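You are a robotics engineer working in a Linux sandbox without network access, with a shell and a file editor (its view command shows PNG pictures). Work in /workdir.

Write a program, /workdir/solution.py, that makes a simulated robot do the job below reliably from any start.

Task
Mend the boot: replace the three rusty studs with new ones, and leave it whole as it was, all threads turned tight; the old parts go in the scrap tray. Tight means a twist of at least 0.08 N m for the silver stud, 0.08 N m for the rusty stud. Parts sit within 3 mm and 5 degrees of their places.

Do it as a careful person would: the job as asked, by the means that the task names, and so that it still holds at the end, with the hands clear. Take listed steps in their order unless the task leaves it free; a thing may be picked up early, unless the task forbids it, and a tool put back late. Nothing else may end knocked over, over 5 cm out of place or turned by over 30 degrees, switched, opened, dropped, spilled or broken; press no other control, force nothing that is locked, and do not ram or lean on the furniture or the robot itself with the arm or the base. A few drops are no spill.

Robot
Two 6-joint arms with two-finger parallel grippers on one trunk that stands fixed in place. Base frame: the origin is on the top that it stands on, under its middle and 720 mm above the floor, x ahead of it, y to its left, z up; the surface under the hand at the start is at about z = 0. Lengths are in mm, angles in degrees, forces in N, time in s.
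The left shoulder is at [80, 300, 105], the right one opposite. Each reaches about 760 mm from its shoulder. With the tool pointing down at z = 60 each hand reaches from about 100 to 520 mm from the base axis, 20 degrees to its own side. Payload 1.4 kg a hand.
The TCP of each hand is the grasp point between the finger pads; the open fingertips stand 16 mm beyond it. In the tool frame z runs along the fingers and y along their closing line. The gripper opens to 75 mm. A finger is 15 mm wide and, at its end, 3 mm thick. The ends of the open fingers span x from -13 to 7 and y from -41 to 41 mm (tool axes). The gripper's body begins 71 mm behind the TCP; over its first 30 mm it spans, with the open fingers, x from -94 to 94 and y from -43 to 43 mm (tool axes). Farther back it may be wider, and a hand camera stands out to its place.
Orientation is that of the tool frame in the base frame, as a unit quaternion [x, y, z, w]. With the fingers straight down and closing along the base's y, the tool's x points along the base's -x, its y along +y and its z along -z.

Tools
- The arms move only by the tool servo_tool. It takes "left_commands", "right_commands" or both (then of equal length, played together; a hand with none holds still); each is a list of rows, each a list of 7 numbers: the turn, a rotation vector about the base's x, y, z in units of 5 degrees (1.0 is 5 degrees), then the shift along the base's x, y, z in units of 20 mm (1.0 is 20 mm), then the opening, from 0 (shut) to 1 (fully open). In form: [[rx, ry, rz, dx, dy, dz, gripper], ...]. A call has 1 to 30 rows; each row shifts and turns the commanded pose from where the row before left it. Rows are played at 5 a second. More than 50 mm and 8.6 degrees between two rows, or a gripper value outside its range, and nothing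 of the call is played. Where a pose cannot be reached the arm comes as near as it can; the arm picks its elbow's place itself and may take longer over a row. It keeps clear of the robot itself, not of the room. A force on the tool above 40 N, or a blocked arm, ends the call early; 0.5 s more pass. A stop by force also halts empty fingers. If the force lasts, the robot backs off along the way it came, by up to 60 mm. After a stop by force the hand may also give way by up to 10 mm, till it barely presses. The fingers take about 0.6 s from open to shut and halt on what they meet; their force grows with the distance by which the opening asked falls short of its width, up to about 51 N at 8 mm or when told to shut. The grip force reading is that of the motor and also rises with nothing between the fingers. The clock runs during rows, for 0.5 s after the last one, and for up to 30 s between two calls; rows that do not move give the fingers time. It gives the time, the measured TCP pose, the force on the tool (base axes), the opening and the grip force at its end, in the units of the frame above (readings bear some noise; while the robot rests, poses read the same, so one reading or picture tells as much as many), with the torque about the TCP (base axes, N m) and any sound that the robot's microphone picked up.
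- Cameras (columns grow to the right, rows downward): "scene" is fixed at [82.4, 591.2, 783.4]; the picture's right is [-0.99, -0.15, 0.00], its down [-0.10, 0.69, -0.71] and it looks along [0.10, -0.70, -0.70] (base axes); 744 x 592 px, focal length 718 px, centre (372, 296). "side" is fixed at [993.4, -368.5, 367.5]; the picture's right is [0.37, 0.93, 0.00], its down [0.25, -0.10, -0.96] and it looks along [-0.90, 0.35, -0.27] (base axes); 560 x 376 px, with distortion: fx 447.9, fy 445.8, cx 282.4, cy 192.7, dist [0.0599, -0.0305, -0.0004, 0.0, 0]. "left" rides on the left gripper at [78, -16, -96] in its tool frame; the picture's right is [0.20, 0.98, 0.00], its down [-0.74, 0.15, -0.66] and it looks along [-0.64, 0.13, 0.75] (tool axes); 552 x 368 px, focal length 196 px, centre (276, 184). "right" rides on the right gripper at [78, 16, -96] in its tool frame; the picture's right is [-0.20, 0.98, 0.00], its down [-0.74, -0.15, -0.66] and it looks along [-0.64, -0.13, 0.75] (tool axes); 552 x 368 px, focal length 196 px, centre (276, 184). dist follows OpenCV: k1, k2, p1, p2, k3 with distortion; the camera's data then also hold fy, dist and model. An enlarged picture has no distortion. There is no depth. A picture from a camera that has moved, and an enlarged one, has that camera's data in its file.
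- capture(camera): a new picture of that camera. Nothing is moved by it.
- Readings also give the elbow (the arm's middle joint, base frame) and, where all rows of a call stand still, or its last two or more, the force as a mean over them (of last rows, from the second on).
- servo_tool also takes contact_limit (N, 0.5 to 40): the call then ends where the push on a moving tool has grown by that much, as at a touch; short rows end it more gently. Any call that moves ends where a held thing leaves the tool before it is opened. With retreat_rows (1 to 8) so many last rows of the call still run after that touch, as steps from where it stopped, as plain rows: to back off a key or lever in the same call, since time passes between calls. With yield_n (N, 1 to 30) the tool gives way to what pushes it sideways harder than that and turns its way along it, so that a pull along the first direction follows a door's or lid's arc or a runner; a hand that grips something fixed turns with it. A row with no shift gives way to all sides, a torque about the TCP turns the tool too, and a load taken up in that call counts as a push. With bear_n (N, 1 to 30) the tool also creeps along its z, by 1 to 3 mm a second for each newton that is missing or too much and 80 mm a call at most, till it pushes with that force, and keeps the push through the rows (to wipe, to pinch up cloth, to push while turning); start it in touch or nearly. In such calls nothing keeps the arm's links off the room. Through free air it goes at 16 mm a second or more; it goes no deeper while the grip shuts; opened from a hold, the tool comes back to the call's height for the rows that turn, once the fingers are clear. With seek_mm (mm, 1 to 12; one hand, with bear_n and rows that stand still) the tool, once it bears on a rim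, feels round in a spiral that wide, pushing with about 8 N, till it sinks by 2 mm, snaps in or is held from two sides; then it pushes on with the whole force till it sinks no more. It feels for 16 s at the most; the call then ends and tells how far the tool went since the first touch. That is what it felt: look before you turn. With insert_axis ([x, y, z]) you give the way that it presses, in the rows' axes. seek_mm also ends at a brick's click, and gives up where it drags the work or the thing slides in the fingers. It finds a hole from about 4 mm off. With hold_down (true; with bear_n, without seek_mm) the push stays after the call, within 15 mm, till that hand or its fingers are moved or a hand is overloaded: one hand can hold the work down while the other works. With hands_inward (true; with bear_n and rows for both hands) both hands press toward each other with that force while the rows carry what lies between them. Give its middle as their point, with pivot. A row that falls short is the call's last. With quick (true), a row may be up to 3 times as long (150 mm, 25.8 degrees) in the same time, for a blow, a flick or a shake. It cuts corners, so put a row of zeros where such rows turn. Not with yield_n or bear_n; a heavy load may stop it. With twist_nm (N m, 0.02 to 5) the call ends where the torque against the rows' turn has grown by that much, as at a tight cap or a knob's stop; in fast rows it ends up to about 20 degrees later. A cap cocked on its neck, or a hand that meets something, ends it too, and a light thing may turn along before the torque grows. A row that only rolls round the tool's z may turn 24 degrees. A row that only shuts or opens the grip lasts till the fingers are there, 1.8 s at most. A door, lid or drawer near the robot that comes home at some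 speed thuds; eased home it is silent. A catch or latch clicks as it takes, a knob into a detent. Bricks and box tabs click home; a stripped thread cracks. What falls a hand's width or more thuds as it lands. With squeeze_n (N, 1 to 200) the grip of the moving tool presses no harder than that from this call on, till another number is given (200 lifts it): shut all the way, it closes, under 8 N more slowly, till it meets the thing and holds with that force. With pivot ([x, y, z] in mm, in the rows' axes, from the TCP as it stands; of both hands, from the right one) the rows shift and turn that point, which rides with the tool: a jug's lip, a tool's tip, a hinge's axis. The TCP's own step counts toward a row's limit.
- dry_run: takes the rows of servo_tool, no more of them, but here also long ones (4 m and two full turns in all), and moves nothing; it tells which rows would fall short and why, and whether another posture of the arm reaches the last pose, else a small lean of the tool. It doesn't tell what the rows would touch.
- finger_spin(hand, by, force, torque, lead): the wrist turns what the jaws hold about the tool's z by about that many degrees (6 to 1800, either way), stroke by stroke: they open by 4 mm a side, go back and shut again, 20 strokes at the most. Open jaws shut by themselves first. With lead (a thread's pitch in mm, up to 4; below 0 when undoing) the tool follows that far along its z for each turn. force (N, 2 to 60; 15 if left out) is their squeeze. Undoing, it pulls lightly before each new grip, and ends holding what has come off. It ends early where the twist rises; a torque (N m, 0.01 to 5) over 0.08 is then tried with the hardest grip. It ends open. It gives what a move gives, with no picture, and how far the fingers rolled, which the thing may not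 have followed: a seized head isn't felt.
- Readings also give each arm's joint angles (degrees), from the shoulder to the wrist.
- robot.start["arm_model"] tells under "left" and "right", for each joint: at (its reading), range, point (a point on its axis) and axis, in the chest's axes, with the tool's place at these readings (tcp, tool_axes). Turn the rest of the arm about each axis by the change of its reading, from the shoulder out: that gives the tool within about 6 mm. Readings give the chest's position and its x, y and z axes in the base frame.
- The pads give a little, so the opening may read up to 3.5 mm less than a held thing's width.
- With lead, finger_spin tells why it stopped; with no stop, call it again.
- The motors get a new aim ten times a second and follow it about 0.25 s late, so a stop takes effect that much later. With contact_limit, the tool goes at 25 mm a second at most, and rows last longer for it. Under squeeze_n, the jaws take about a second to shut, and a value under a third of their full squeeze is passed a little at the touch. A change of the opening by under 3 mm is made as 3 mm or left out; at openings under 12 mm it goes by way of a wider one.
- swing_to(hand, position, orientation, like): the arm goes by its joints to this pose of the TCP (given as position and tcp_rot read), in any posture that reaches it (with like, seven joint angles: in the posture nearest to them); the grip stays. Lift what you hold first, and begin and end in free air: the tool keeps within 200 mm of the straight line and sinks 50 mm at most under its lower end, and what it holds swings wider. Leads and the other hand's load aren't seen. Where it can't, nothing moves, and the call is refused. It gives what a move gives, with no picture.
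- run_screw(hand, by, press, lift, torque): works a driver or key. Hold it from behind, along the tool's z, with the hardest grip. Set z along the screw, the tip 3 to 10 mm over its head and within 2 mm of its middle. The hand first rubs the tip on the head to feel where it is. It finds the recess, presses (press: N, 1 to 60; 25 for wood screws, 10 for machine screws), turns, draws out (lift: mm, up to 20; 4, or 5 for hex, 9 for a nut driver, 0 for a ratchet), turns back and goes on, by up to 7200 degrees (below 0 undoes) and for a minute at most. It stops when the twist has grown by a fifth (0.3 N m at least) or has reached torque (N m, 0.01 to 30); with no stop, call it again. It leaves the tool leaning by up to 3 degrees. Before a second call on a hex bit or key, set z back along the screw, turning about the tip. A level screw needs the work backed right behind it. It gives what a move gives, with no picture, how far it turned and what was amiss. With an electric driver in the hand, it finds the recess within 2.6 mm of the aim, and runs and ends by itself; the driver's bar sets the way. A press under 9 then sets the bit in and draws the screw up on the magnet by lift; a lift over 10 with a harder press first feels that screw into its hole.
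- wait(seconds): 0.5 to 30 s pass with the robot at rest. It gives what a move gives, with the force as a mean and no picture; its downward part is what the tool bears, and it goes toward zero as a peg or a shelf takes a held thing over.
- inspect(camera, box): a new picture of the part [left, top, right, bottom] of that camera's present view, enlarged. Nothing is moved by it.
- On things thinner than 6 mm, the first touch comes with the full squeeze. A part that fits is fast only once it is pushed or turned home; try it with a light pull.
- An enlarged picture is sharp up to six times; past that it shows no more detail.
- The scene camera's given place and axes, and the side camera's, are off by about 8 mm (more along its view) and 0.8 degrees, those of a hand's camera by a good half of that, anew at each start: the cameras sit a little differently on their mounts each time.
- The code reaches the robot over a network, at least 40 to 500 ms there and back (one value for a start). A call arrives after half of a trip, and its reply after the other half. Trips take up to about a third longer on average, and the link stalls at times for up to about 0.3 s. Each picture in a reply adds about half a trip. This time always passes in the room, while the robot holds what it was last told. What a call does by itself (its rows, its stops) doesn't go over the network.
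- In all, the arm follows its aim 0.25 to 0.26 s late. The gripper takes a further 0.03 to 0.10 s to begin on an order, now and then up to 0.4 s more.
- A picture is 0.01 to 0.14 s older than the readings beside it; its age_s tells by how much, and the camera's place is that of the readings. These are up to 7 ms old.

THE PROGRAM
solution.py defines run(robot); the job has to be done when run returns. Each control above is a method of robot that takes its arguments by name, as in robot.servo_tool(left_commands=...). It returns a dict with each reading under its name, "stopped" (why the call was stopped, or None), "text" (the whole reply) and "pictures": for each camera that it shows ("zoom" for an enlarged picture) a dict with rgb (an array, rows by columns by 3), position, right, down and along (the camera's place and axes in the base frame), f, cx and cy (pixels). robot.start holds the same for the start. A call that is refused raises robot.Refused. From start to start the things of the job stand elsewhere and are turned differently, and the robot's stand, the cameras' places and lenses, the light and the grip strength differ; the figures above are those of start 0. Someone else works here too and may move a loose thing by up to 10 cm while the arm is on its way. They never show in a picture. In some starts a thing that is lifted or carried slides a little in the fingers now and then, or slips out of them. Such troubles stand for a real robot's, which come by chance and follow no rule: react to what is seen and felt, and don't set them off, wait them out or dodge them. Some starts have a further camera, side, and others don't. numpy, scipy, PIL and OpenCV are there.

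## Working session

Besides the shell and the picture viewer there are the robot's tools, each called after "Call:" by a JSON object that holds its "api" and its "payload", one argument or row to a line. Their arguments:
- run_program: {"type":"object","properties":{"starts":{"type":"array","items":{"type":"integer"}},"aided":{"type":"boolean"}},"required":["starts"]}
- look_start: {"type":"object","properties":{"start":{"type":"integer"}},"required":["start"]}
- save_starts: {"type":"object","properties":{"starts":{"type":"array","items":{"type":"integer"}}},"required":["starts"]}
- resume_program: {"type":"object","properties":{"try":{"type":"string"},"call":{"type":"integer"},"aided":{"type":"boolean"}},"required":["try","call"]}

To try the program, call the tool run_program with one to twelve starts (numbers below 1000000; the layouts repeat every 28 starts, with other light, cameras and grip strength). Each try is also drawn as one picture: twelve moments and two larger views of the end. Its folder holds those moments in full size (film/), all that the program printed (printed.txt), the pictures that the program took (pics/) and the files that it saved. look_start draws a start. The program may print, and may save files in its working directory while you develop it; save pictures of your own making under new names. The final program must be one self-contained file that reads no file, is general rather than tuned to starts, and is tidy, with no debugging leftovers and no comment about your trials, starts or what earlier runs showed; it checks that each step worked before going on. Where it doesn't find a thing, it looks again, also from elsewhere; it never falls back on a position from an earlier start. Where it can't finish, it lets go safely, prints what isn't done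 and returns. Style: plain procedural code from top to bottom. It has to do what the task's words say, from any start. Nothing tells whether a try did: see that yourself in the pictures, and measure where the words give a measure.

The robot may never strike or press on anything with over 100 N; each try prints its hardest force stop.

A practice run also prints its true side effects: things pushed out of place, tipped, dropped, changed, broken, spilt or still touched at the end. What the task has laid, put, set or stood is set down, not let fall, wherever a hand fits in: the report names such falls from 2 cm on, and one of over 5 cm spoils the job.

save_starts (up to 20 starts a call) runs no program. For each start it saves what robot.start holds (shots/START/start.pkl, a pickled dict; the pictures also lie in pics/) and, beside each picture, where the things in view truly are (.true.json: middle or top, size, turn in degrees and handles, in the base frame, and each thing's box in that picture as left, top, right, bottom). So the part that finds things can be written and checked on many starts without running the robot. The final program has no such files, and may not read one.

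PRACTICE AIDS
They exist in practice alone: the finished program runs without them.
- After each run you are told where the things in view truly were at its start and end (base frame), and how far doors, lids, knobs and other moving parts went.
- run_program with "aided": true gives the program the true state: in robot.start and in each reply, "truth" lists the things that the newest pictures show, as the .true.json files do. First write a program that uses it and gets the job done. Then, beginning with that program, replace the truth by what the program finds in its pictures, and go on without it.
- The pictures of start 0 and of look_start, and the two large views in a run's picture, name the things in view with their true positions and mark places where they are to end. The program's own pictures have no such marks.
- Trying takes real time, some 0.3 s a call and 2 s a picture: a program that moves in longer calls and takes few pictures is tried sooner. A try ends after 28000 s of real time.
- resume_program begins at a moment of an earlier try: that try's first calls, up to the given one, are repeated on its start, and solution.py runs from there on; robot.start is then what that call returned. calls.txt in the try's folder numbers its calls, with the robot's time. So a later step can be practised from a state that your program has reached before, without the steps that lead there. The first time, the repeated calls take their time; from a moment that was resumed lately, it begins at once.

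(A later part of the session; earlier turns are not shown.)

View /workdir/runs/034_start355/film.png

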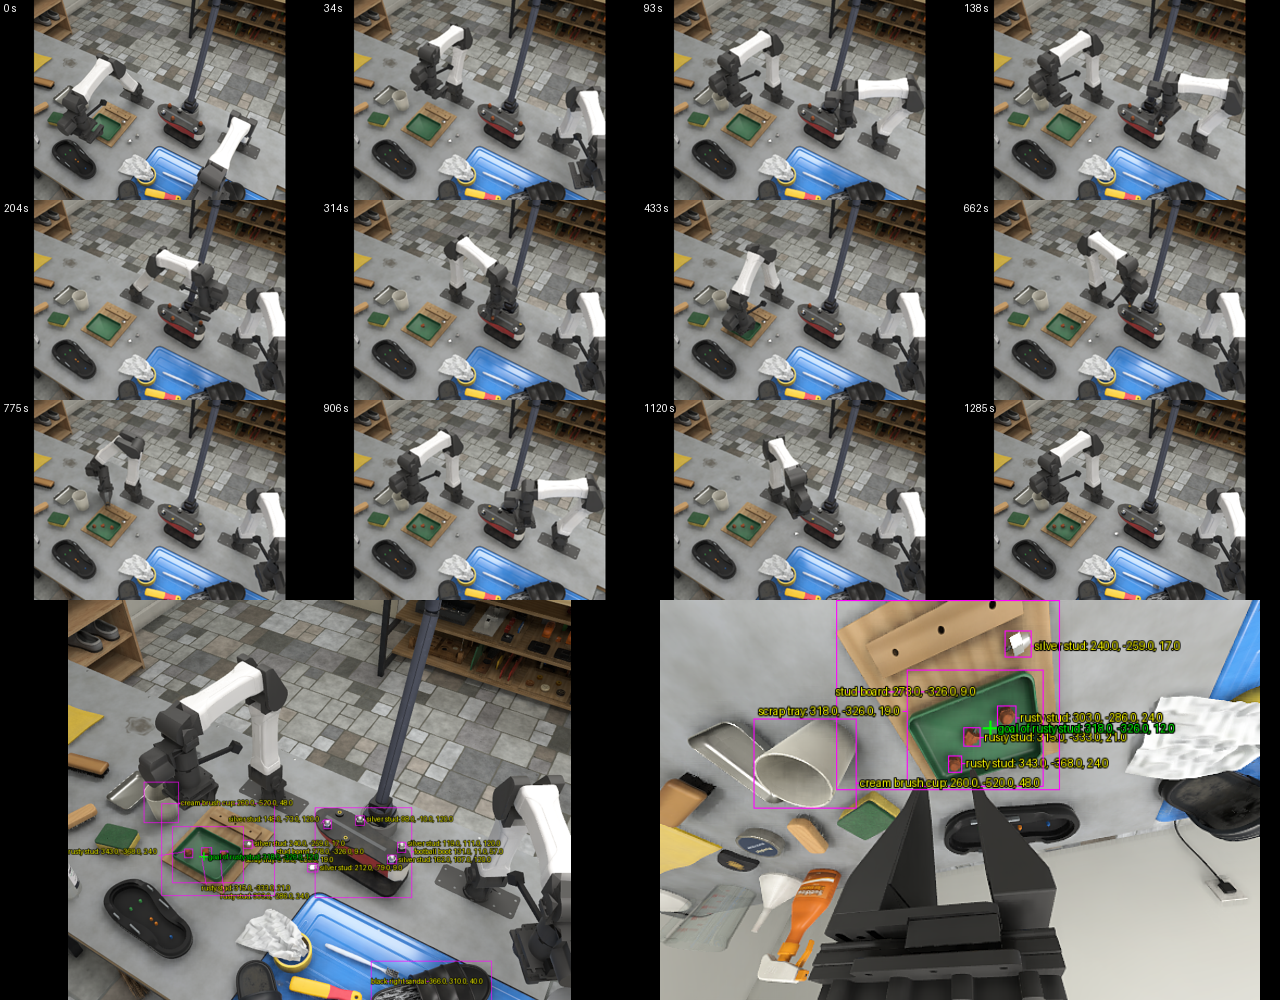

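```bash
cd /workdir && cat src/e_ways.py src/h_carrying.py
```

```text
# ---------------------------------------------------------------- choosing poses and ways

CLEAR_HEIGHT = 155.0        # above the boot's studs and whatever stands round the work
MAST_RADIUS, FOOT_RADIUS, FOOT_HEIGHT = 32.0, 60.0, 170.0
FEET = {'left': np.array([60, 300, 0]), 'right': np.array([60, -300, 0])}
PLATE_HALF = np.array([40, 105])                    # of the plate under an arm's foot
BARE_RADIUS, CLUTTER_HEIGHT = 240.0, 50.0           # farther from the right foot, low things may lie about
MOTOR = np.vstack([ring(UP * out, 33, 10)[:, :3] for out in (45, 70, 95, 122)])
PARKED = {'left': (35, 230), 'right': (-10, 200)}   # bearing and distance from the arm's foot


@functools.cache
def hand_points(width):
    """Points on the outside of a gripper, its camera and its wrist, in tool axes."""
    half, lines = width / 2, []
    for side in (-1, 1):
        for y in side * np.array([[half] * 4, [half + 3, half + 8, half + 20, 43]]):
            lines.append(np.c_[[6, 6, 6, -6, -31, -56, -94, -94], y[[2, 1, 0, 0, 1, 2, 2, 3]], [-40, -11, 16, 16, -11, -30, -57, -68]])
    lines += [[[x0, -y, z], [x1, -y, z], [x1, y, z], [x0, y, z], [x0, -y, z]]
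              for x0, x1, y, z in ((-94, 8, 43, -68), (-94, 8, 43, -100), (65, 100, 34, -95), (65, 100, 34, -125))]
    corners = [np.array(line, float) for line in lines]
    wrist = [ring(WRIST + UP * z, 36, 12)[:, :3] for z in (-40, 0, 40)]
    return np.vstack(corners + [along_line(line, 6)[:, :3] for line in corners] + wrist)


def motor_points(hand, p, R):
    """Points on the motor that stands out from the wrist, on the side away from the arm's foot."""
    wrist = p + R @ WRIST
    outward = unit(np.cross(R[:, 2], spin(bearing(hand, wrist))[:, 1]))
    return wrist + MOTOR @ np.array([R[:, 2], np.cross(outward, R[:, 2]), outward])


def outside_box(points, thing, middle, half):
    """Level distance of points from a rectangle in a thing's axes; below zero inside."""
    return (np.abs(((points - thing['p']) @ thing['R'])[..., :2] - middle) - half).max(axis=-1)


def outside_sole(points):
    x, y, _ = np.moveaxis((points - BOOT['p']) @ BOOT['R'], -1, 0)
    return np.maximum(np.abs(y) - np.interp(x, *SOLE.T), np.abs(x) - SOLE[-1, 0])


def seat(k, height=0.0):
    return BOOT['p'] + BOOT['R'] @ SEATS[k] + UP * height


def ground(p):
    """Height of what a stud at p lies on."""
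    if p[2] > SOLE_HEIGHT / 2:
        on_boss = min(np.linalg.norm((p - seat(k))[:2]) for k in range(len(SEATS))) < BOSS_RADIUS
        return SOLE_HEIGHT + BOSS_HEIGHT * on_boss
    if outside_box(p, TRAY, 0, TRAY_HALF) < 0:
        return TRAY['p'][2] - TRAY_DEPTH
    if outside_box(p, BOARD, RACK_MIDDLE, RACK_HALF) < 4:
        return BOARD_HEIGHT + RACK_HEIGHT
    return BOARD_HEIGHT if outside_box(p, BOARD, 0, BOARD_HALF) < 4 else 0.0


def room(hand, p, R, width, floor, spare=None, studs=()):
    """The least gap between a hand at this pose and what stands round it, each gap weighed by how well it is known."""
    points, tips = np.vstack([p + hand_points(width) @ R.T, motor_points(hand, p, R)]), p + 16 * R[:, 2]
    z = points[:, 2] - 0.045 * np.maximum(np.linalg.norm(points - tips, axis=1) - 25, 0)

    def off(x, y):
        return np.hypot(points[:, 0] - x, points[:, 1] - y)

    tall = [(off(0, 0) - MAST_RADIUS, np.inf)] + [((off(x, y) - FOOT_RADIUS) / 2, FOOT_HEIGHT) for x, y, _ in FEET.values()]
    tall += [(off(x, y) - CUP_RADIUS - 3, CUP_HEIGHT + 3) for x, y, _ in STATE['cups']]
    seats = [(off(*seat(k)[:2]) - 10, seat(k, 0 if state == 'empty' else 19)[2]) for k, state in enumerate(STATE['seats']) if k != spare]
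    if floor >= SOLE_HEIGHT:
        close, low = seats, [(outside_sole(points), SOLE_HEIGHT)]
    else:
        tall += seats + [(outside_sole(points) - 8, SOLE_HEIGHT), (outside_box(points, BOOT, 0, LAST_HALF), LAST_HEIGHT)]
        board = outside_box(points, BOARD, 0, BOARD_HALF)
        known = np.max([BARE_RADIUS - off(*FEET['right'][:2]), 20 - board, 65 - off(*tips[:2])], axis=0) * 3
        close = [(known, CLUTTER_HEIGHT), (np.maximum(known, 8), CUP_HEIGHT)]
        low = [(-np.inf, 0.0), (board, BOARD_HEIGHT), (outside_box(points, BOARD, RACK_MIDDLE, RACK_HALF), BOARD_HEIGHT + RACK_HEIGHT),
               (np.abs(outside_box(points, TRAY, 0, TRAY_HALF - 2)) - 3, TRAY['p'][2]),
               ((np.abs(points - FEET['right'])[:, :2] - PLATE_HALF).max(axis=1), 6.0)]
    low += [(off(x, y) - 12, height + 9) for x, y, height in studs]
    return min([np.maximum(beside, 2 * (z - top)).min() / 2.5 for beside, top in tall]
               + [np.maximum(beside, z - top).min() for beside, top in close]
               + [np.maximum(2 * beside, 2 * (z - top) if top > floor + 1 else 10 * (z - top + 1.5)).min() for beside, top in low])


def mistrust(p, R):
    """The cost of a pose for being like those that have led to trouble."""
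    return sum(np.clip(35 - max(15, np.linalg.norm(p - p_failed)) - np.linalg.norm(rotvec(R @ R_failed.T)) / 2, 0, 20)
               for p_failed, R_failed in STATE['failed'])


def choose(hand, options, floor, spare=None, studs=(), rise=0.0):
    """The best of the options (cost, p, R, opening) by the room round the hand and its joints' leeway: p, R, opening and merit."""
    options = [(cost + mistrust(p, R), p, R, width) for cost, p, R, width in options]
    best, best_merit = None, -np.inf
    for cost, p, R, width in sorted(options, key=lambda option: option[0]):
        if 10 - cost <= best_merit:
            break
        gap = min(10.0, room(hand, p, R, width, floor, spare, studs))
        if gap > 0 and gap - cost > best_merit:
            gap = min([gap] + [1.5 * leeway(hand, solve(hand, p + UP * height, R)) + 0.5 for height in {0, rise}])
            if gap > 0 and gap - cost > best_merit:
                best, best_merit = (p, R, width, gap - cost), gap - cost
    STATE['chosen'] = [best[:2]] if best else []
    return best


def lowest(hand, q):
    p, R = tool(hand, q)
    return p[2] + (np.array([[6, 0, 25], [-6, 0, 25], [-94, 43, -57], [-94, -43, -57], [100, 32, -95], [100, -32, -95]]) @ R[2]).min()


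def raised(hand, q):
    """Joint angles that lift the hand clear of everything."""
    p, R = tool(hand, q)
    return q if lowest(hand, q) > CLEAR_HEIGHT else reaching(hand, p + UP * (CLEAR_HEIGHT - lowest(hand, q)), R, q)


def travel(hand, p, R):
    """Goes up, over everything and down again to a pose, after parking the other hand."""
    other = 'left' if hand == 'right' else 'right'
    if not ARM[other]['parked']:
        park(other)
    go_over(hand, p, R)


def go_over(hand, p, R):
    ARM[hand]['parked'] = False
    goal = reaching(hand, p, R)
    rise, above = raised(hand, joints(hand)), raised(hand, goal)
    over = between(hand, rise, above)
    for q in over:
        q[2] += max(0, CLEAR_HEIGHT - lowest(hand, q)) / min(-2.0, forward(hand, q)[2][2, 2])
    follow(hand, line(hand, *tool(hand, rise), rate=12) + over + line(hand, *tool(hand, goal), rate=12, start=above), rate=12)
    if (np.abs(lag(hand)) > PLAY + 0.7).any():
        reset_aim(hand)
    if np.linalg.norm(tool(hand)[0] - tool(hand, goal)[0]) > 25:
        raise Trouble(f'the {hand} hand fell short of its place')


def aloft(hand, yaw, distance, turn=0):
    """A pose high above the table at this bearing and distance from an arm's foot, turned so far from looking outward."""
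    return FEET[hand] + spin(yaw) @ [distance, 0, CLEAR_HEIGHT + 26], facing(yaw + turn)


def park(hand):
    go_over(hand, *aloft(hand, *PARKED[hand]))
    ARM[hand]['parked'] = True


# ---------------------------------------------------------------- carrying studs
# Only a grip aslant from the dome's side lets the hand, leaning the other way, hold a stud upright. Where there is no
# room for that grip, the stud is first taken from above and laid down where there is.

ASLANT = np.array([1.0, 0, 12.5])   # where the hexagon's middle is in a slanting grip


def finger_tips(R, width):
    """Height of the lowest fingertip over the TCP."""
    return (np.array([[x, side * (width / 2 + 3), 16] for x in (-6, 6) for side in (-1, 1)]) @ R[2]).min()


def slanting_grips(p, axis):
    rise = np.degrees(np.arcsin(np.clip(axis[2], -1, 1))) if abs(axis[2]) > 0.15 else 0.0
    turns = [((46 - slant) / 3, facing(heading(axis), rise - slant)) for slant in (46, 44, 42, 40, 38, 36.5)]
    return [(cost, p - R @ ASLANT, R, OPEN) for cost, R in turns]


def upright_grips(p, axis, floor):
    """Grips from above at every yaw; those with the dome toward the camera, upright and well open cost least."""
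    options = []
    for turn in range(0, 360, 15):
        for lean, sideways in ((0, 0), (12, 0), (-12, 0), (25, 0), (-25, 0), (0, 12), (0, -12)):
            R = spin(heading(axis) + turn) @ rot([sideways, -lean, 0]) @ DOWN
            ahead, behind = extent(axis, R[:, 1]), extent(axis, -R[:, 1])
            middle = p + axis * [1, 1, 0] + R[:, 1] * ((ahead - behind) / 2 - axis * [1, 1, 0] @ R[:, 1])
            for play in (7, 4):
                width = round(ahead + behind + 2 * play)
                depth = min(12.5, (floor + 3.5 - middle[2] - finger_tips(R, width)) / -R[2, 2])
                cost = min(3.0, abs(turn - 180) / 10, 1.5 + abs(wrap(turn)) / 10) + abs(lean) / 12 + abs(sideways) / 6 + (7 - play) * 0.7
                options.append((cost, middle - depth * R[:, 2], R, width))
    return options


def plan_grip(stud, near=None):
    """The best grip on a lying stud, if possible with the tool's axes near these; for a new stud, a slanting one where there is room."""
    p, axis = stud['p'] - stud['drift'], stud['R'][:, 2]
    floor = ground(p)
    options = upright_grips(p, axis, floor)
    if not stud['rusty']:
        options += [(cost - (11 if 'laid' in stud else 7), *rest) for cost, *rest in slanting_grips(p, axis)]
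    if near is not None:
        options = [(cost + min(3.0, np.linalg.norm(rotvec(R @ near.T)) / 10), p, R, width) for cost, p, R, width in options]
    grip = choose('right', options, floor, studs=stud['neighbours'], rise=20) or choose('right', options, floor, rise=10)
    if not grip:
        raise Trouble('there is no room to grip a stud')
    return grip[0] + stud['drift'], grip[1], grip[2]


def look_again(stud, span):
    """The stud as seen from where the hand is now. A slight change of its place is put down to the arm's errors, as drift."""
    drift = stud.get('drift', np.zeros(3))
    seen = lying_stud(stud['p'], stud['R'], span, drift)
    change = seen['p'] - stud['p']
    if not is_kind(seen, stud['rusty'], 0.26 if np.linalg.norm(change) < 6 else 0.35):
        if stud.get('stays'):       # it was missed from close by before and yet lay there, so something stands in the way
            return stud
        raise Trouble('a stud is not where it was seen')
    if 'drift' in stud and np.linalg.norm(change[:2]) < 10:
        drift = drift + change
    return dict(stud, **seen, drift=np.r_[drift[:2], np.clip(seeming_height(seen['p'], seen['R'], drift), -12, 12)])


def pick_up(stud):
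    """Takes a lying stud with the right hand, looking at it anew from lower and lower down."""
    p, R, width = plan_grip(stud)
    open_to('right', width)
    height = None
    for _ in range(5):
        if height is None:
            height = 40
            travel('right', p + UP * height, R)
        stud = look_again(stud, 14 if height < 40 else 20)
        p, R, width = plan_grip(stud, R)
        p_now, R_now = tool('right')
        if np.linalg.norm((p - p_now)[:2]) > 18 or np.linalg.norm(rotvec(R @ R_now.T)) > 20:
            height = None
        elif height > 20:
            height = 20
            move('right', p + UP * height, R, speed=12)
        else:
            break
    else:
        raise Trouble('no grip on a stud could be settled on')
    p = p - UP * 0.7 * max(0.0, stud['drift'][2] - 3)       # glare makes a stud look near, and too low a grip does no harm
    open_to('right', width)
    move('right', p + 14 * UP, R, speed=10)
    settle('right', p + 14 * UP + R @ ON_HEX, R, ON_HEX, 1.3, 3)
    move('right', p, R, speed=4, free=False)
    if tool('right')[0][2] > p[2] + 2:
        move('right', p - 2 * UP, R, speed=4, free=False)
    if tool('right')[0][2] > p[2] + 5 or shut('right', 25) < 12:
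        raise Trouble('the fingers did not get round a stud')
    note_held(stud['p'], stud['R'], stud['rusty'])
    move('right', tool('right')[0] + 24 * UP, R, speed=8)
    measure_held()


def lowered(place, R):
    """The tool position that has the held stud over a place, with it or the fingers on the floor there, and the stud's fall from it."""
    middle, axes = STATE['held']
    bottom = R[2] @ middle - extent(R @ axes[:, 2], -UP)
    fall = max(0.0, bottom - finger_tips(R, 24))
    return place - R @ middle * [1, 1, 0] + UP * (fall - bottom), fall


def let_go():
    """Opens the fingers round a stud that has been set down and lifts them clear. Returns the stud's pose."""
    pose = held_pose()
    open_to('right', reading('right', 'grip_width') + 11)
    STATE['held'] = STATE['offered to'] = None
    p, R = tool('right')
    move('right', p + 26 * UP, R, speed=8)
    return pose


def set_down(p, R):
    """Lowers the held stud toward a tool pose until the floor stops it, and lets go. Returns the stud's pose."""
    held_pose()
    move('right', p + 8 * UP, R, speed=12)
    for height in np.arange(3, -22, -3.5):
        before = tool('right')[0][2]
        move('right', p + UP * height, R, speed=4, free=False)
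        if tool('right')[0][2] > max(before - 1.2, p[2] + height + 3):
            move('right', tool('right')[0] - UP, R, free=False)
            return let_go()
    raise Trouble('the floor was not felt under a stud')


def stations(picture, spots):
    """Free places near the right arm's foot and on the rack."""
    places = [FEET['right'] + spin(yaw) @ [distance, 0, 0] for distance in (160, 180, 200, 225) for yaw in range(-60, 41, 20)]
    places = [p for p in places if outside_box(p, BOARD, 0, BOARD_HALF) > 25 and outside_box(p, BOOT, 0, LAST_HALF) > 60]
    places += [BOARD['p'] + BOARD['R'] @ np.r_[RACK_MIDDLE + [x, 0], RACK_HEIGHT] for x in (-62, -25, 25, 62)]
    return [p for p in places if in_view(picture, p) and outside_box(p, TRAY, 0, TRAY_HALF) > 45
            and all(np.linalg.norm((p - other)[:2]) > 40 for other in spots)]


def plan_laying(places, spots):
    """The tool pose that lays the held stud level on one of the places, if possible so that it can be taken aslant."""
    axis = DOWN @ STATE['held'][1][:, 2]
    level = spin(-heading(axis)) @ turn_onto(axis, axis * [1, 1, 0] + [1e-3, 0, 0]) @ DOWN
    turns = [(cost + abs(sideways) / 10, rot([sideways, -rise, 0]) @ level)
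             for cost, rise in ((0, 3), (3, 20), (9, -20), (11, -38)) for sideways in (0, 15, -15)] + [(16, spin(-heading(axis)) @ DOWN)]
    options, away = [], np.arange(84, 277, 12)
    for place in places:
        yaws = bearing('right', place) + away
        grips = [choose('right', slanting_grips(place + 8.5 * UP, spin(yaw)[:, 0]), place[2], studs=spots, rise=20) for yaw in yaws]
        merits = np.array([grip[3] if grip else -6 for grip in grips])
        merits = np.minimum(merits, np.convolve(np.pad(merits, 1, constant_values=-6), [0.35, 0.3, 0.35], 'valid')) - abs(away - 180) / 60
        for yaw, merit in zip(yaws, merits):
            for cost, R in turns:
                p, fall = lowered(place, spin(yaw) @ R)
                options.append((cost + fall - merit, p, spin(yaw) @ R, OPEN))
    pose = choose('right', options, BOARD_HEIGHT + RACK_HEIGHT, studs=spots, rise=15)
    if not pose:
        raise Trouble('there is no room to lay a stud down')
    return pose[:2]


def lay_down():
    """Lays the held stud down near the right arm's foot, and returns it as it is seen to lie."""
    travel('right', *aloft('right', -10, 140))
    picture = survey()
    spots = floor_spots(picture)
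    measure_held()
    p, R = plan_laying(stations(picture, spots), spots)
    travel('right', p + 35 * UP, R)
    p, R = set_down(p, R)
    return look_again(dict(p=p, R=R, rusty=STATE['held rusty'], laid=True, neighbours=spots), 22)


def blocked_view(k, p, R):
    """How far other studs stand in the right camera's way to a seat, with the tool at this pose."""
    ray = np.linspace(p + R @ ARM['right']['camera']['eye'], seat(k, 6), 30)
    gaps = [np.maximum(np.linalg.norm((ray - seat(j))[:, :2], axis=1) - 10, ray[:, 2] - seat(j, 19)[2]).min()
            for j, state in enumerate(STATE['seats']) if j != k and state != 'empty']
    return np.clip(9 - min(gaps), 0, 15)


def plan_standing(k):
    """The tool's axes with which the right hand can stand its stud in a seat's hole, or None."""
    middle, axes = STATE['held']
    upright = turn_onto(DOWN @ axes[:, 2], UP) @ DOWN
    if upright[2, 2] > -0.55 or upright[2] @ middle - TIP > finger_tips(upright, 17) - 1.5:
        return None
    turns = [spin(yaw + 90 - heading(upright[:, 1])) @ upright for yaw in range(0, 360, 8)]
    poses = [(seat(k, TIP) - R @ middle, R) for R in turns]
    options = [(abs(wrap(heading(R[:, 1]) - 90 - bearing('right', p))) / 45 + blocked_view(k, p, R) / 3, p, R, OPEN) for p, R in poses]
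    pose = choose('right', options, SOLE_HEIGHT, k, rise=8)
    return pose and pose[1]


def held_tip():
    """The place of the held stud's tip, in tool axes."""
    middle, axes = STATE['held']
    return middle - TIP * axes[:, 2]


def sight_tip():
    """Sights the held stud and the boot under it. Returns the place of the stud's tip in tool axes."""
    close_up = measure_held()
    if not close_up:
        raise Trouble('the stud in the fingers is not seen clearly')
    sight_boot('right', close_up)
    return held_tip()


def try_hole(k, R):
    """Lowers the held stud into a seat's hole. Tells whether the hole is felt and seen to hold it; if not, lifts it again."""
    tip, along, ends = sight_tip(), np.cross(R[:, 1], UP), []
    settle('right', seat(k, 2.5), R, tip, 1.0, 3)
    for shift in (0, 4, -5, 5):
        move('right', seat(k, -2.5) + shift * along - R @ tip, R, speed=2.5, free=False)
        ends.append(tool('right')[0])
    move('right', (ends[-1] + ends[-2]) / 2 - 1.5 * UP, R, free=False)
    close_up = measure_held()
    sight('right', look('right'), close_up)
    p, R_now = tool('right')
    error = p + R_now @ held_tip() - seat(k)
    if np.linalg.norm(ends[-1] - ends[-2]) < 4 and abs(error @ R[:, 1]) < 1.2 and abs(error @ along) < 3 and error[2] < 1.5:
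        return True
    move('right', p + 9 * UP, R, speed=8, free=False)
    if error[2] < 1.5 and tool('right')[0][2] < p[2] + 3:       # the thread has caught it
        move('right', p, R, free=False)
        return True
    return False


def stand_in_hole(k):
    """Sets the held stud upright in a seat's hole and lets go."""
    view_boot('right', k)
    measure_held()
    R = plan_standing(k)
    if R is None:
        raise Trouble('the stud sits badly in the fingers')
    travel('right', seat(k, TIP + 28) - R @ STATE['held'][0], R)
    STATE['offered to'] = k
    for height in (12, 5, 5, 5, 5):
        tip = sight_tip()
        R = turn_onto(held_pose()[1][:, 2], UP) @ tool('right')[1]
        if R[2, 2] > -0.52:
            raise Trouble('the stud has turned in the fingers')
        move('right', seat(k, height) - R @ tip, R, speed=8)
        if height == 5 and try_hole(k, R):
            STATE['seats'][k] = 'loose'
            let_go()
            return
    raise Trouble('the stud did not find its hole')


def draw_out(k):
    """Takes the stud that stands loose in a seat's hole with the right hand."""
    view_boot('right', k)
    stud = seated_stud('right', k, THREAD) or dict(flats=0.0)
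    options = [(abs(wrap(yaw - stud['flats'], 60)) / 10 + lean / 20, *on_stud(k, yaw, lean, THREAD - lean / 24), OPEN)
               for yaw in bearing('right', seat(k)) + np.arange(-40, 41, 5) for lean in range(0, 46, 5)]
    grip = choose('right', options, SOLE_HEIGHT, k, rise=10)
    if not grip:
        raise Trouble('the old stud is out of reach')
    p, R = (grip[0] - BOOT['p']) @ BOOT['R'], BOOT['R'].T @ grip[1]
    open_to('right', OPEN)
    travel('right', grip[0] + 26 * UP, grip[1])
    for height in (12, 0):
        sight_boot('right')
        move('right', BOOT['p'] + BOOT['R'] @ p + UP * height, BOOT['R'] @ R, speed=8)
    settle('right', BOOT['p'] + BOOT['R'] @ (p + R @ ON_HEX), BOOT['R'] @ R, ON_HEX, 1.3, 2)
    if shut('right', 30) < 14 or not comes_out(k):
        raise Trouble('the old stud did not come out')


def view_tray():
    """Brings the right hand high above the tray. Returns the places of the rusty studs in it."""
    for _ in range(4):
        short = 15 + 0.3 * max(0.0, np.linalg.norm(TRAY['p'] - FEET['right']) - 300)      # far out, the hand leans and looks ahead
        hover('right', TRAY['p'], short)
        picture = look('right')
        if not spot(TRAY, picture):
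            find(TRAY)
        elif np.linalg.norm((TRAY['p'] - tool('right')[0])[:2]) < short + 35:
            places, colours, seen = top_view(picture, TRAY['p'] - UP * (TRAY_DEPTH - LYING_HEIGHT), 100, 1.0)
            rust = (is_rust(colours) & seen & (outside_box(places, TRAY, 0, TRAY_HALF) < 0)).astype(np.uint8)
            _, _, sizes, middles = cv2.connectedComponentsWithStats(cv2.morphologyEx(rust, cv2.MORPH_OPEN, np.ones((3, 3))))
            return [places[int(y), int(x)] for (x, y), area in zip(middles[1:], sizes[1:, 4]) for _ in range(int(area / 330 + 0.7))]
    raise Trouble('the scrap tray is not where it was seen')


def put_in_tray():
    """Sets the held stud down on a free part of the tray's floor."""
    others = view_tray()
    measure_held()
    floor, yaw, options = TRAY['p'] - UP * TRAY_DEPTH, bearing('right', TRAY['p']), []
    for place in floor + grid(TRAY['R'].T[:2], [40, 20], [20, 20]):
        cost = sum(max(0.0, 45 - np.linalg.norm((place - other)[:2])) / 3 for other in others) + np.linalg.norm(place - floor) / 50
        for turn in (0, 40, -40):
            for lean in (0, 12, 25):
                p, fall = lowered(place, facing(yaw + turn, lean))
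                options.append((cost + fall / 2 + (abs(turn) + 2 * lean) / 40, p, facing(yaw + turn, lean), OPEN))
    pose = choose('right', options, floor[2], studs=others)
    if not pose:
        raise Trouble('the scrap tray is out of reach')
    p, R = pose[:2]
    travel('right', p + 60 * UP, R)
    if share_of(look('right'), is_green, np.r_[(p + R @ STATE['held'][0])[:2], floor[2]], 18) < 0.7:
        raise Trouble('the scrap tray has been moved')
    set_down(p, R)
```

```bash
cd /workdir && cat src/i_job.py src/f_finding.py
```

```text
# ---------------------------------------------------------------- the job


def get_bearings():
    """Finds the hand cameras' places, the boot, its rusty studs, the board and the tray."""
    for hand in ARM:
        if not calibrate_camera(hand):
            park(hand)
            calibrate_camera(hand)
    find(BOOT)
    shares = np.full(len(SEATS), np.nan)
    for k in (4, 3, 5, 2, 1, 0):
        if np.isnan(shares[k]):
            picture = view_boot('right', k)
            for j in range(len(SEATS)):
                if in_view(picture, seat(j, 10) + 8 * BALL).all():
                    shares[j] = share_of(picture, is_rust, seat(j, 10), 5)
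    if np.isnan(shares).any() or (shares > 0.3).sum() != WORN:
        raise Trouble('the rusty studs are not seen clearly')
    STATE['seats'] = ['rusty' if share > 0.3 else 'silver' for share in shares]
    find(BOARD)
    find(TRAY)
    survey()


def take_out(k):
    """Brings the stud of a seat into the tray."""
    if STATE['seats'][k] != 'empty':
        unscrew(k)
    if STATE['seats'][k] != 'empty':
        draw_out(k)
    if holding():
        put_in_tray()


def gather_scrap(count):
    """Sees that so many rusty studs are in the tray, and fetches any that fell on the way."""
    for _ in range(count + 1):
        if not holding():
            if len(view_tray()) >= count:
                return
            pick_up(find_loose(rusty=True))
        put_in_tray()
    raise Trouble('a rusty stud is missing from the tray')


def put_in(k):
    """Fetches a new stud and screws it tight into a seat."""
    if STATE['offered to'] == k and not holding():      # a stud that left the fingers over the seat may stand in it
        STATE['seats'][k], STATE['offered to'] = 'loose', None
    if STATE['seats'][k] == 'empty':
        if not holding():
            pick_up(find_loose(rusty=False))
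        for _ in range(4):
            held_pose()
            if plan_standing(k) is not None:
                break
            pick_up(lay_down())
        stand_in_hole(k)
    screw_in(k)


def attempt(step, *arguments, tries=5):
    """Runs a step until it works, with the hands made free in between. Tells whether it worked."""
    for _ in range(tries):
        try:
            for hand in ARM:
                if ARM[hand]['opening'] == 0 and not (hand == 'right' and holding()):
                    open_to(hand, OPEN)
            step(*arguments)
            return True
        except (Trouble, ValueError, cv2.error) as trouble:
            print(f'{step.__name__}: {trouble}')
            STATE['failed'] += STATE.pop('chosen', [])
    return False


def free_hand():
    if holding():
        lay_down()


def clear_hands():
    for hand in ARM:
        if not ARM[hand]['parked']:
            park(hand)


def mend():
    """Does as much of the job as can be done. Returns what is left undone."""
    if not attempt(get_bearings):
        return ['the boot, the board or the tray was not found']
    worn, emptied = [k for k, state in enumerate(STATE['seats']) if state == 'rusty'], []
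    for k in worn:
        if attempt(free_hand):
            attempt(take_out, k)
        if STATE['seats'][k] == 'empty':
            emptied.append(k)
            attempt(gather_scrap, len(emptied), tries=3)
    for k in emptied:
        if attempt(free_hand):
            attempt(put_in, k, tries=8)
    undone = [f'seat {k + 1} has no tight new stud' for k in worn if STATE['seats'][k] != 'silver']
    if not (attempt(free_hand) and attempt(gather_scrap, len(emptied), tries=2)):
        undone.append('a rusty stud is not in the tray')
    return undone


def run(robot):
    STATE.update({'robot': robot, 'reading': robot.start, 'seats': ['unknown'] * len(SEATS), 'spread': FIRST_SPREAD.copy(),
                  'held': None, 'offered to': None, 'cups': [], 'failed': []})
    for hand in ARM:
        set_up_arm(hand)
    undone = mend()
    attempt(free_hand)
    attempt(clear_hands)
    print('Not done: ' + '; '.join(undone) if undone else 'The boot is mended.')


# ---------------------------------------------------------------- finding things

VIEWS = [(0, 140), (-45, 170), (45, 170), (25, 290), (-20, 290), (-55, 290), (60, 290),
         (75, 220), (45, 380), (70, 400), (0, 390), (-80, 180)]
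VIEWS_OF_FOOT = [(-55, 200, 105), (45, 190, -105)]
LYING = [spin(yaw) @ rot([0, tilt, 0]) @ spin(roll)
         for tilt, roll in ((90, 0), (90, 30), (110, 0), (70, 0), (70, 30), (42, 0)) for yaw in range(0, 360, 10)]
ON_END = [spin(yaw) @ rot([0, 152, 0]) @ spin(roll) for roll in (0, 30) for yaw in range(0, 360, 15)]
ON_END += [spin(yaw) for yaw in range(0, 60, 10)]
LYING_HEIGHT = 9.0      # of a lying stud's middle


def find(thing):
    """Looks for the boot, board or tray from one place after another, and with the scene camera."""
    for view in [None] + VIEWS[::-1] if thing is BOOT else VIEWS[:3] + [None] + VIEWS[3:]:
        if view:
            travel('right', *aloft('right', *view))
        picture = showing(thing, look('right') if view else shoot('scene'))
        p, R, quality = locate(picture, thing['model'], np.array([300, -100, thing['height']]), [spin(yaw) for yaw in range(0, 360, 4)],
                               520, 2.5, (20, 20, 8, 2, 2, 10), (-14, 0, 14) if view else (0,), 6)
        if thing is BOARD and quality > 0.5:
            _, R, quality = locate(picture, rack_model, p, [R, R @ spin(180)], 5, 2.5, (3, 3, 3, 0.5, 0.5, 0.5))
        if quality > 0.5:
            thing.update(p=np.r_[p[:2], thing['height']], R=spin(heading(R[:, 0])))
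            for slot in thing.get('slots', []):
                STATE['spread'][slot] = STATE['spread'][:, slot] = FIRST_SPREAD[slot]
            return
    raise Trouble(f"the {thing['name']} is not to be seen")


def hover(hand, p, short=20):
    """Brings a hand high above a place."""
    yaw = bearing(hand, p)
    travel(hand, np.r_[p[:2], CLEAR_HEIGHT + 26] - spin(yaw) @ [short, 0, 0], facing(yaw))


def view_boot(hand, k):
    """Sights the boot from high above a seat. Returns the picture."""
    for _ in range(4):
        hover(hand, seat(k))
        picture = look(hand)
        if not sight(hand, picture):
            park(hand)
            find(BOOT)
        elif np.linalg.norm((seat(k) - tool(hand)[0])[:2]) < 60:
            return picture
    raise Trouble('the boot is not where it was seen')


def sight_boot(hand, close_up=None):
    """Sights the boot from close by, where it has to be about as believed."""
    before = tool(hand)[0] - BOOT['p']
    if not sight(hand, look(hand), close_up) or np.linalg.norm(tool(hand)[0] - BOOT['p'] - before) > 20:
        raise Trouble('the boot is not where it was seen')


def survey():
    """A picture from the right hand, high up, by which the boot, the board, the tray and any cup are kept track of."""
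    picture = look('right')
    picture['has boot'] = in_view(picture, BOOT['p'] + SEATS @ BOOT['R'].T).sum() > 3 and sight('right', picture)
    spot(BOARD, picture)
    spot(TRAY, picture)
    spot_cups(picture)
    return picture


def disc(radius, inner=0.0):
    distance = np.hypot(*np.mgrid[-int(radius):int(radius) + 1, -int(radius):int(radius) + 1])
    kernel = ((distance <= radius) & (distance >= inner)).astype(np.float32)
    return kernel / kernel.sum()


def stud_spots(picture, height, rusty):
    """Places at this height that may hold a stud: small patches with edges all ways and of its colour. The likeliest come first."""
    places, colours, seen = top_view(picture, np.r_[picture['eye'][:2], height], 420, 1.5)
    light = np.log(colours.astype(np.float32) + 8)
    odd = ((light - np.log(cv2.medianBlur(colours, 31).astype(np.float32) + 8)) ** 2).sum(axis=2)
    odd /= odd + 0.04
    gx, gy = (cv2.Sobel(light.mean(axis=2), cv2.CV_32F, dx, 1 - dx, scale=0.125) for dx in (1, 0))
    gx, gy = np.array([gx, gy]) / np.sqrt(gx * gx + gy * gy + 0.001)

    def mean(values, *radii):
        return cv2.filter2D((values * seen).astype(np.float32), -1, disc(*radii))

    xx, xy, yy = mean(gx * gx, 8), mean(gx * gy, 8), mean(gy * gy, 8)
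    score = xx + yy - np.hypot(xx - yy, 2 * xy) - 0.7 * mean(gx * gx + gy * gy, 19, 11) + 0.3 * (mean(odd, 8) - mean(odd, 19, 11))
    score = (score + 0.3) * mean(is_rust(colours), 4) if rusty else score * mean(np.exp(-light.var(axis=2) / 0.0075), 4.5)
    eye = picture['eye']
    on_sole = outside_sole(eye + (places - eye) * (eye[2] - SOLE_HEIGHT - LYING_HEIGHT) / (eye[2] - height))
    score *= (np.linalg.norm(places - eye, axis=2) < 460) & (on_sole < 0 if height > SOLE_HEIGHT else on_sole > 8)
    for k, state in enumerate(STATE['seats']):
        score *= (state == 'empty') | (np.linalg.norm(places - seat(k, 5), axis=2) > 19)
    if rusty:
        score *= outside_box(places, TRAY, 0, TRAY_HALF) > 0
    peaks = (score == cv2.dilate(score, np.ones((13, 13)))) & (score > 0.2)
    return list(places[peaks][np.argsort(-score[peaks])])


def floor_spots(picture):
    return stud_spots(picture, 13, False)[:8] + stud_spots(picture, 13, True)[:3]


def judge_stud(picture, p, R):
    """Two shares of a stud's edges that are found: of those on its dome and shank, which tell its ends apart, and of
    those in the direction with fewest, which tell it from things of parallel lines."""
    edges = visible(picture, stud_model, p, R)
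    if len(edges) < 8:
        return 0.0, 0.0
    _, normals, distance, weight = match_edges(picture, edges, 3)
    found = weight * np.exp(-0.5 * (distance / 0.8) ** 2)
    ends = np.abs((edges[:, :3] - p) @ R[:, 2]) > HEX_HALF + 0.6
    return found[ends].sum() / max(1, ends.sum()), 2 * np.linalg.eigvalsh((normals.T * found) @ normals / len(edges))[0]


def seeming_height(p, R, drift):
    """How high a lying stud seems to be over its ground, where things seem shifted sideways by drift."""
    return p[2] - extent(R[:, 2], -UP) - ground(p - drift)


def lying_stud(p, R=None, span=14, drift=np.zeros(3)):
    """What an enlarged picture shows near p, where things seem shifted by drift: a stud's pose, the fit's quality,
    its seeming height over its ground and its kind."""
    picture = look('right', p, np.clip(np.linalg.norm(p - tool('right')[0]) / 40 + 2.5, 3, 6))
    picture = hiding(picture, [seat(k, 8) + 13 * BALL for k, state in enumerate(STATE['seats']) if state != 'empty'])
    middle, best = np.r_[p[:2], ground(p - drift) + LYING_HEIGHT + drift[2]], dict(p=p, quality=0.0, rusty=None)
    doubt = (10, 10, 5, 15, 15, 15)
    for turns, height in ([] if R is None else [([R], 0)]) + [(LYING, 0), (ON_END, 3), (LYING, -8), (LYING, 8)]:
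        if best['quality'] < 0.48 and (height == 0 or best['quality'] > 0.15):
            p, R, quality = locate(picture, stud_model, middle, turns, span, 0.5, doubt, (height,), 8)
            flipped = fit([picture], stud_model, p, R @ rot([180, 0, 0]), [4, 3, 2, 2], doubt)
            if flipped[2] > quality - 0.05:
                p, R = max((p, R), flipped[:2], key=lambda pose: judge_stud(picture, *pose))
            high = seeming_height(p, R, drift)
            quality = min(quality, 1.3 * judge_stud(picture, p, R)[1]) - 0.01 * max(0.0, abs(high - drift[2]) - 7)
            if quality > best['quality']:
                best = dict(p=p, R=R, quality=quality, high=high, rusty=share_of(picture, is_rust, p, 5) > 0.3)
    return best


def is_kind(stud, rusty, quality=0.35):
    return stud['rusty'] == rusty and stud['quality'] > quality


def find_loose(rusty):
    """A loose stud of a kind, looked for from place to place and then seen from straight above, with what lies round it."""
    mistaken = []
    for place in VIEWS + VIEWS_OF_FOOT:
        while True:
            travel('right', *aloft('right', *place))
            picture = survey()
            spots = stud_spots(picture, 13, rusty)[:8] + stud_spots(picture, SOLE_HEIGHT + LYING_HEIGHT, rusty)[:2 * picture['has boot']]
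            studs = (lying_stud(p) for p in spots if all(np.linalg.norm(p - other) > 25 for other in mistaken))
            stud = next((stud for stud in studs if is_kind(stud, rusty)), None)
            if not stud or len(mistaken) > 10:
                break
            mistaken.append(stud['p'])
            if np.linalg.norm(stud['p'] - FEET['right']) > 140:     # any nearer, the arm would hide it
                hover('right', stud['p'])
                picture = survey()
                stud = lying_stud(stud['p'], stud['R'], 25)
            if is_kind(stud, rusty):
                neighbours = [p for p in floor_spots(picture) if np.linalg.norm(p - stud['p']) > 20]
                stays = any(np.linalg.norm((p - stud['p'])[:2]) < 20 for p, _ in STATE['failed'])
                return dict(stud, drift=np.clip(stud['high'], -12, 12) * UP, neighbours=neighbours, stays=stays)
    raise Trouble(f"no loose {'rusty' if rusty else 'new'} stud is to be seen")


def seated_stud(hand, k, out):
    """The stud on a seat, from an enlarged picture: how far it stands out (as given, unless it shows clearly) and the yaw
    at which jaws meet its flats. None if the seat's brass lies bare."""
    picture = look(hand, seat(k, 8), 4)
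    fits = [fit([picture], stud_model, seat(k, HEX_HALF + height), spin(yaw), [8, 5, 3, 2, 2], (0.4, 0.4, 4, 0.5, 0.5, 15))
            for height in (0, 2.6, 5.2) for yaw in range(0, 60, 15)]
    p, R, quality, _ = max(fits, key=lambda result: result[2])
    if quality > 0.33 or share_of(picture, is_tan, seat(k), 4) < 0.15:
        return dict(out=p[2] - seat(k, HEX_HALF)[2] if quality > 0.33 else out, flats=heading(R[:, 0]) + 30)


def holding():
    """Tells whether the right hand, which does all the carrying, has a stud."""
    if reading('right', 'grip_width') < 10:
        STATE['held'] = None
    return STATE['held'] is not None


def held_pose():
    """Where the stud in the right hand is believed to be."""
    if not holding():
        raise Trouble('the stud slipped out of the fingers')
    p, R = tool('right')
    return p + R @ STATE['held'][0], R @ STATE['held'][1]


def centred(middle, axes):
    """A stud's middle (tool axes), moved to where the jaws put it."""
    across = np.array([0.0, 1.0, 0.0])
    return np.array([middle[0], (extent(axes[:, 2], -across) - extent(axes[:, 2], across)) / 2, middle[2]])


def note_held(p, R, rusty):
    p_tool, R_tool = tool('right')
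    STATE['held'], STATE['held rusty'] = (centred((p - p_tool) @ R_tool, R_tool.T @ R), R_tool.T @ R), rusty


def measure_held():
    """Finds how the stud sits in the fingers. If it showed clearly, returns the picture with the stud masked."""
    picture = look('right', held_pose()[0], 4)
    (p_tool, axes), (middle, turn) = tool('right'), STATE['held']
    shifts, best = grid(axes.T[::2], [6, 6], [0.75, 0.75]), (0.0, None)
    for tilt, swing in [(0, 0), (15, 0), (-15, 0), (0, 20), (0, -20), (30, 0), (-30, 0), (0, 45), (0, -45), (50, 0), (-50, 0)]:
        for roll in (0, 20, 40) if best[0] < 0.52 else ():
            R = axes @ rot([0, tilt, swing]) @ turn @ spin(roll)
            p = p_tool + axes @ centred(middle, axes.T @ R)
            for shift in (0, best_shift(picture, visible(picture, stud_model, p, R)[::2], shifts, 2.0)[0]):
                p_fit, R_fit, quality, _ = fit([picture], stud_model, p + shift, R, [8, 5, 3, 2, 2], (4, 0.3, 4, 10, 10, 10), axes=axes)
                quality -= 0.006 * np.linalg.norm(p_fit - p)
                best = max(best, (quality, ((p_fit - p_tool) @ axes, axes.T @ R_fit)), key=lambda result: result[0])
    if best[0] > 0.36:
        STATE['held'] = best[1]
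        p, R = held_pose()
        rings = np.array([ring(UP * z, radius + 0.8, 12)[:, :3] for radius, z in np.r_[PROFILE[:1], [[2.5, 0]], PROFILE[1:] + [1.3, 0]]])
        return hiding(picture, [p + part.reshape(-1, 3) @ R.T for part in (rings[:2], rings[2:])])
```

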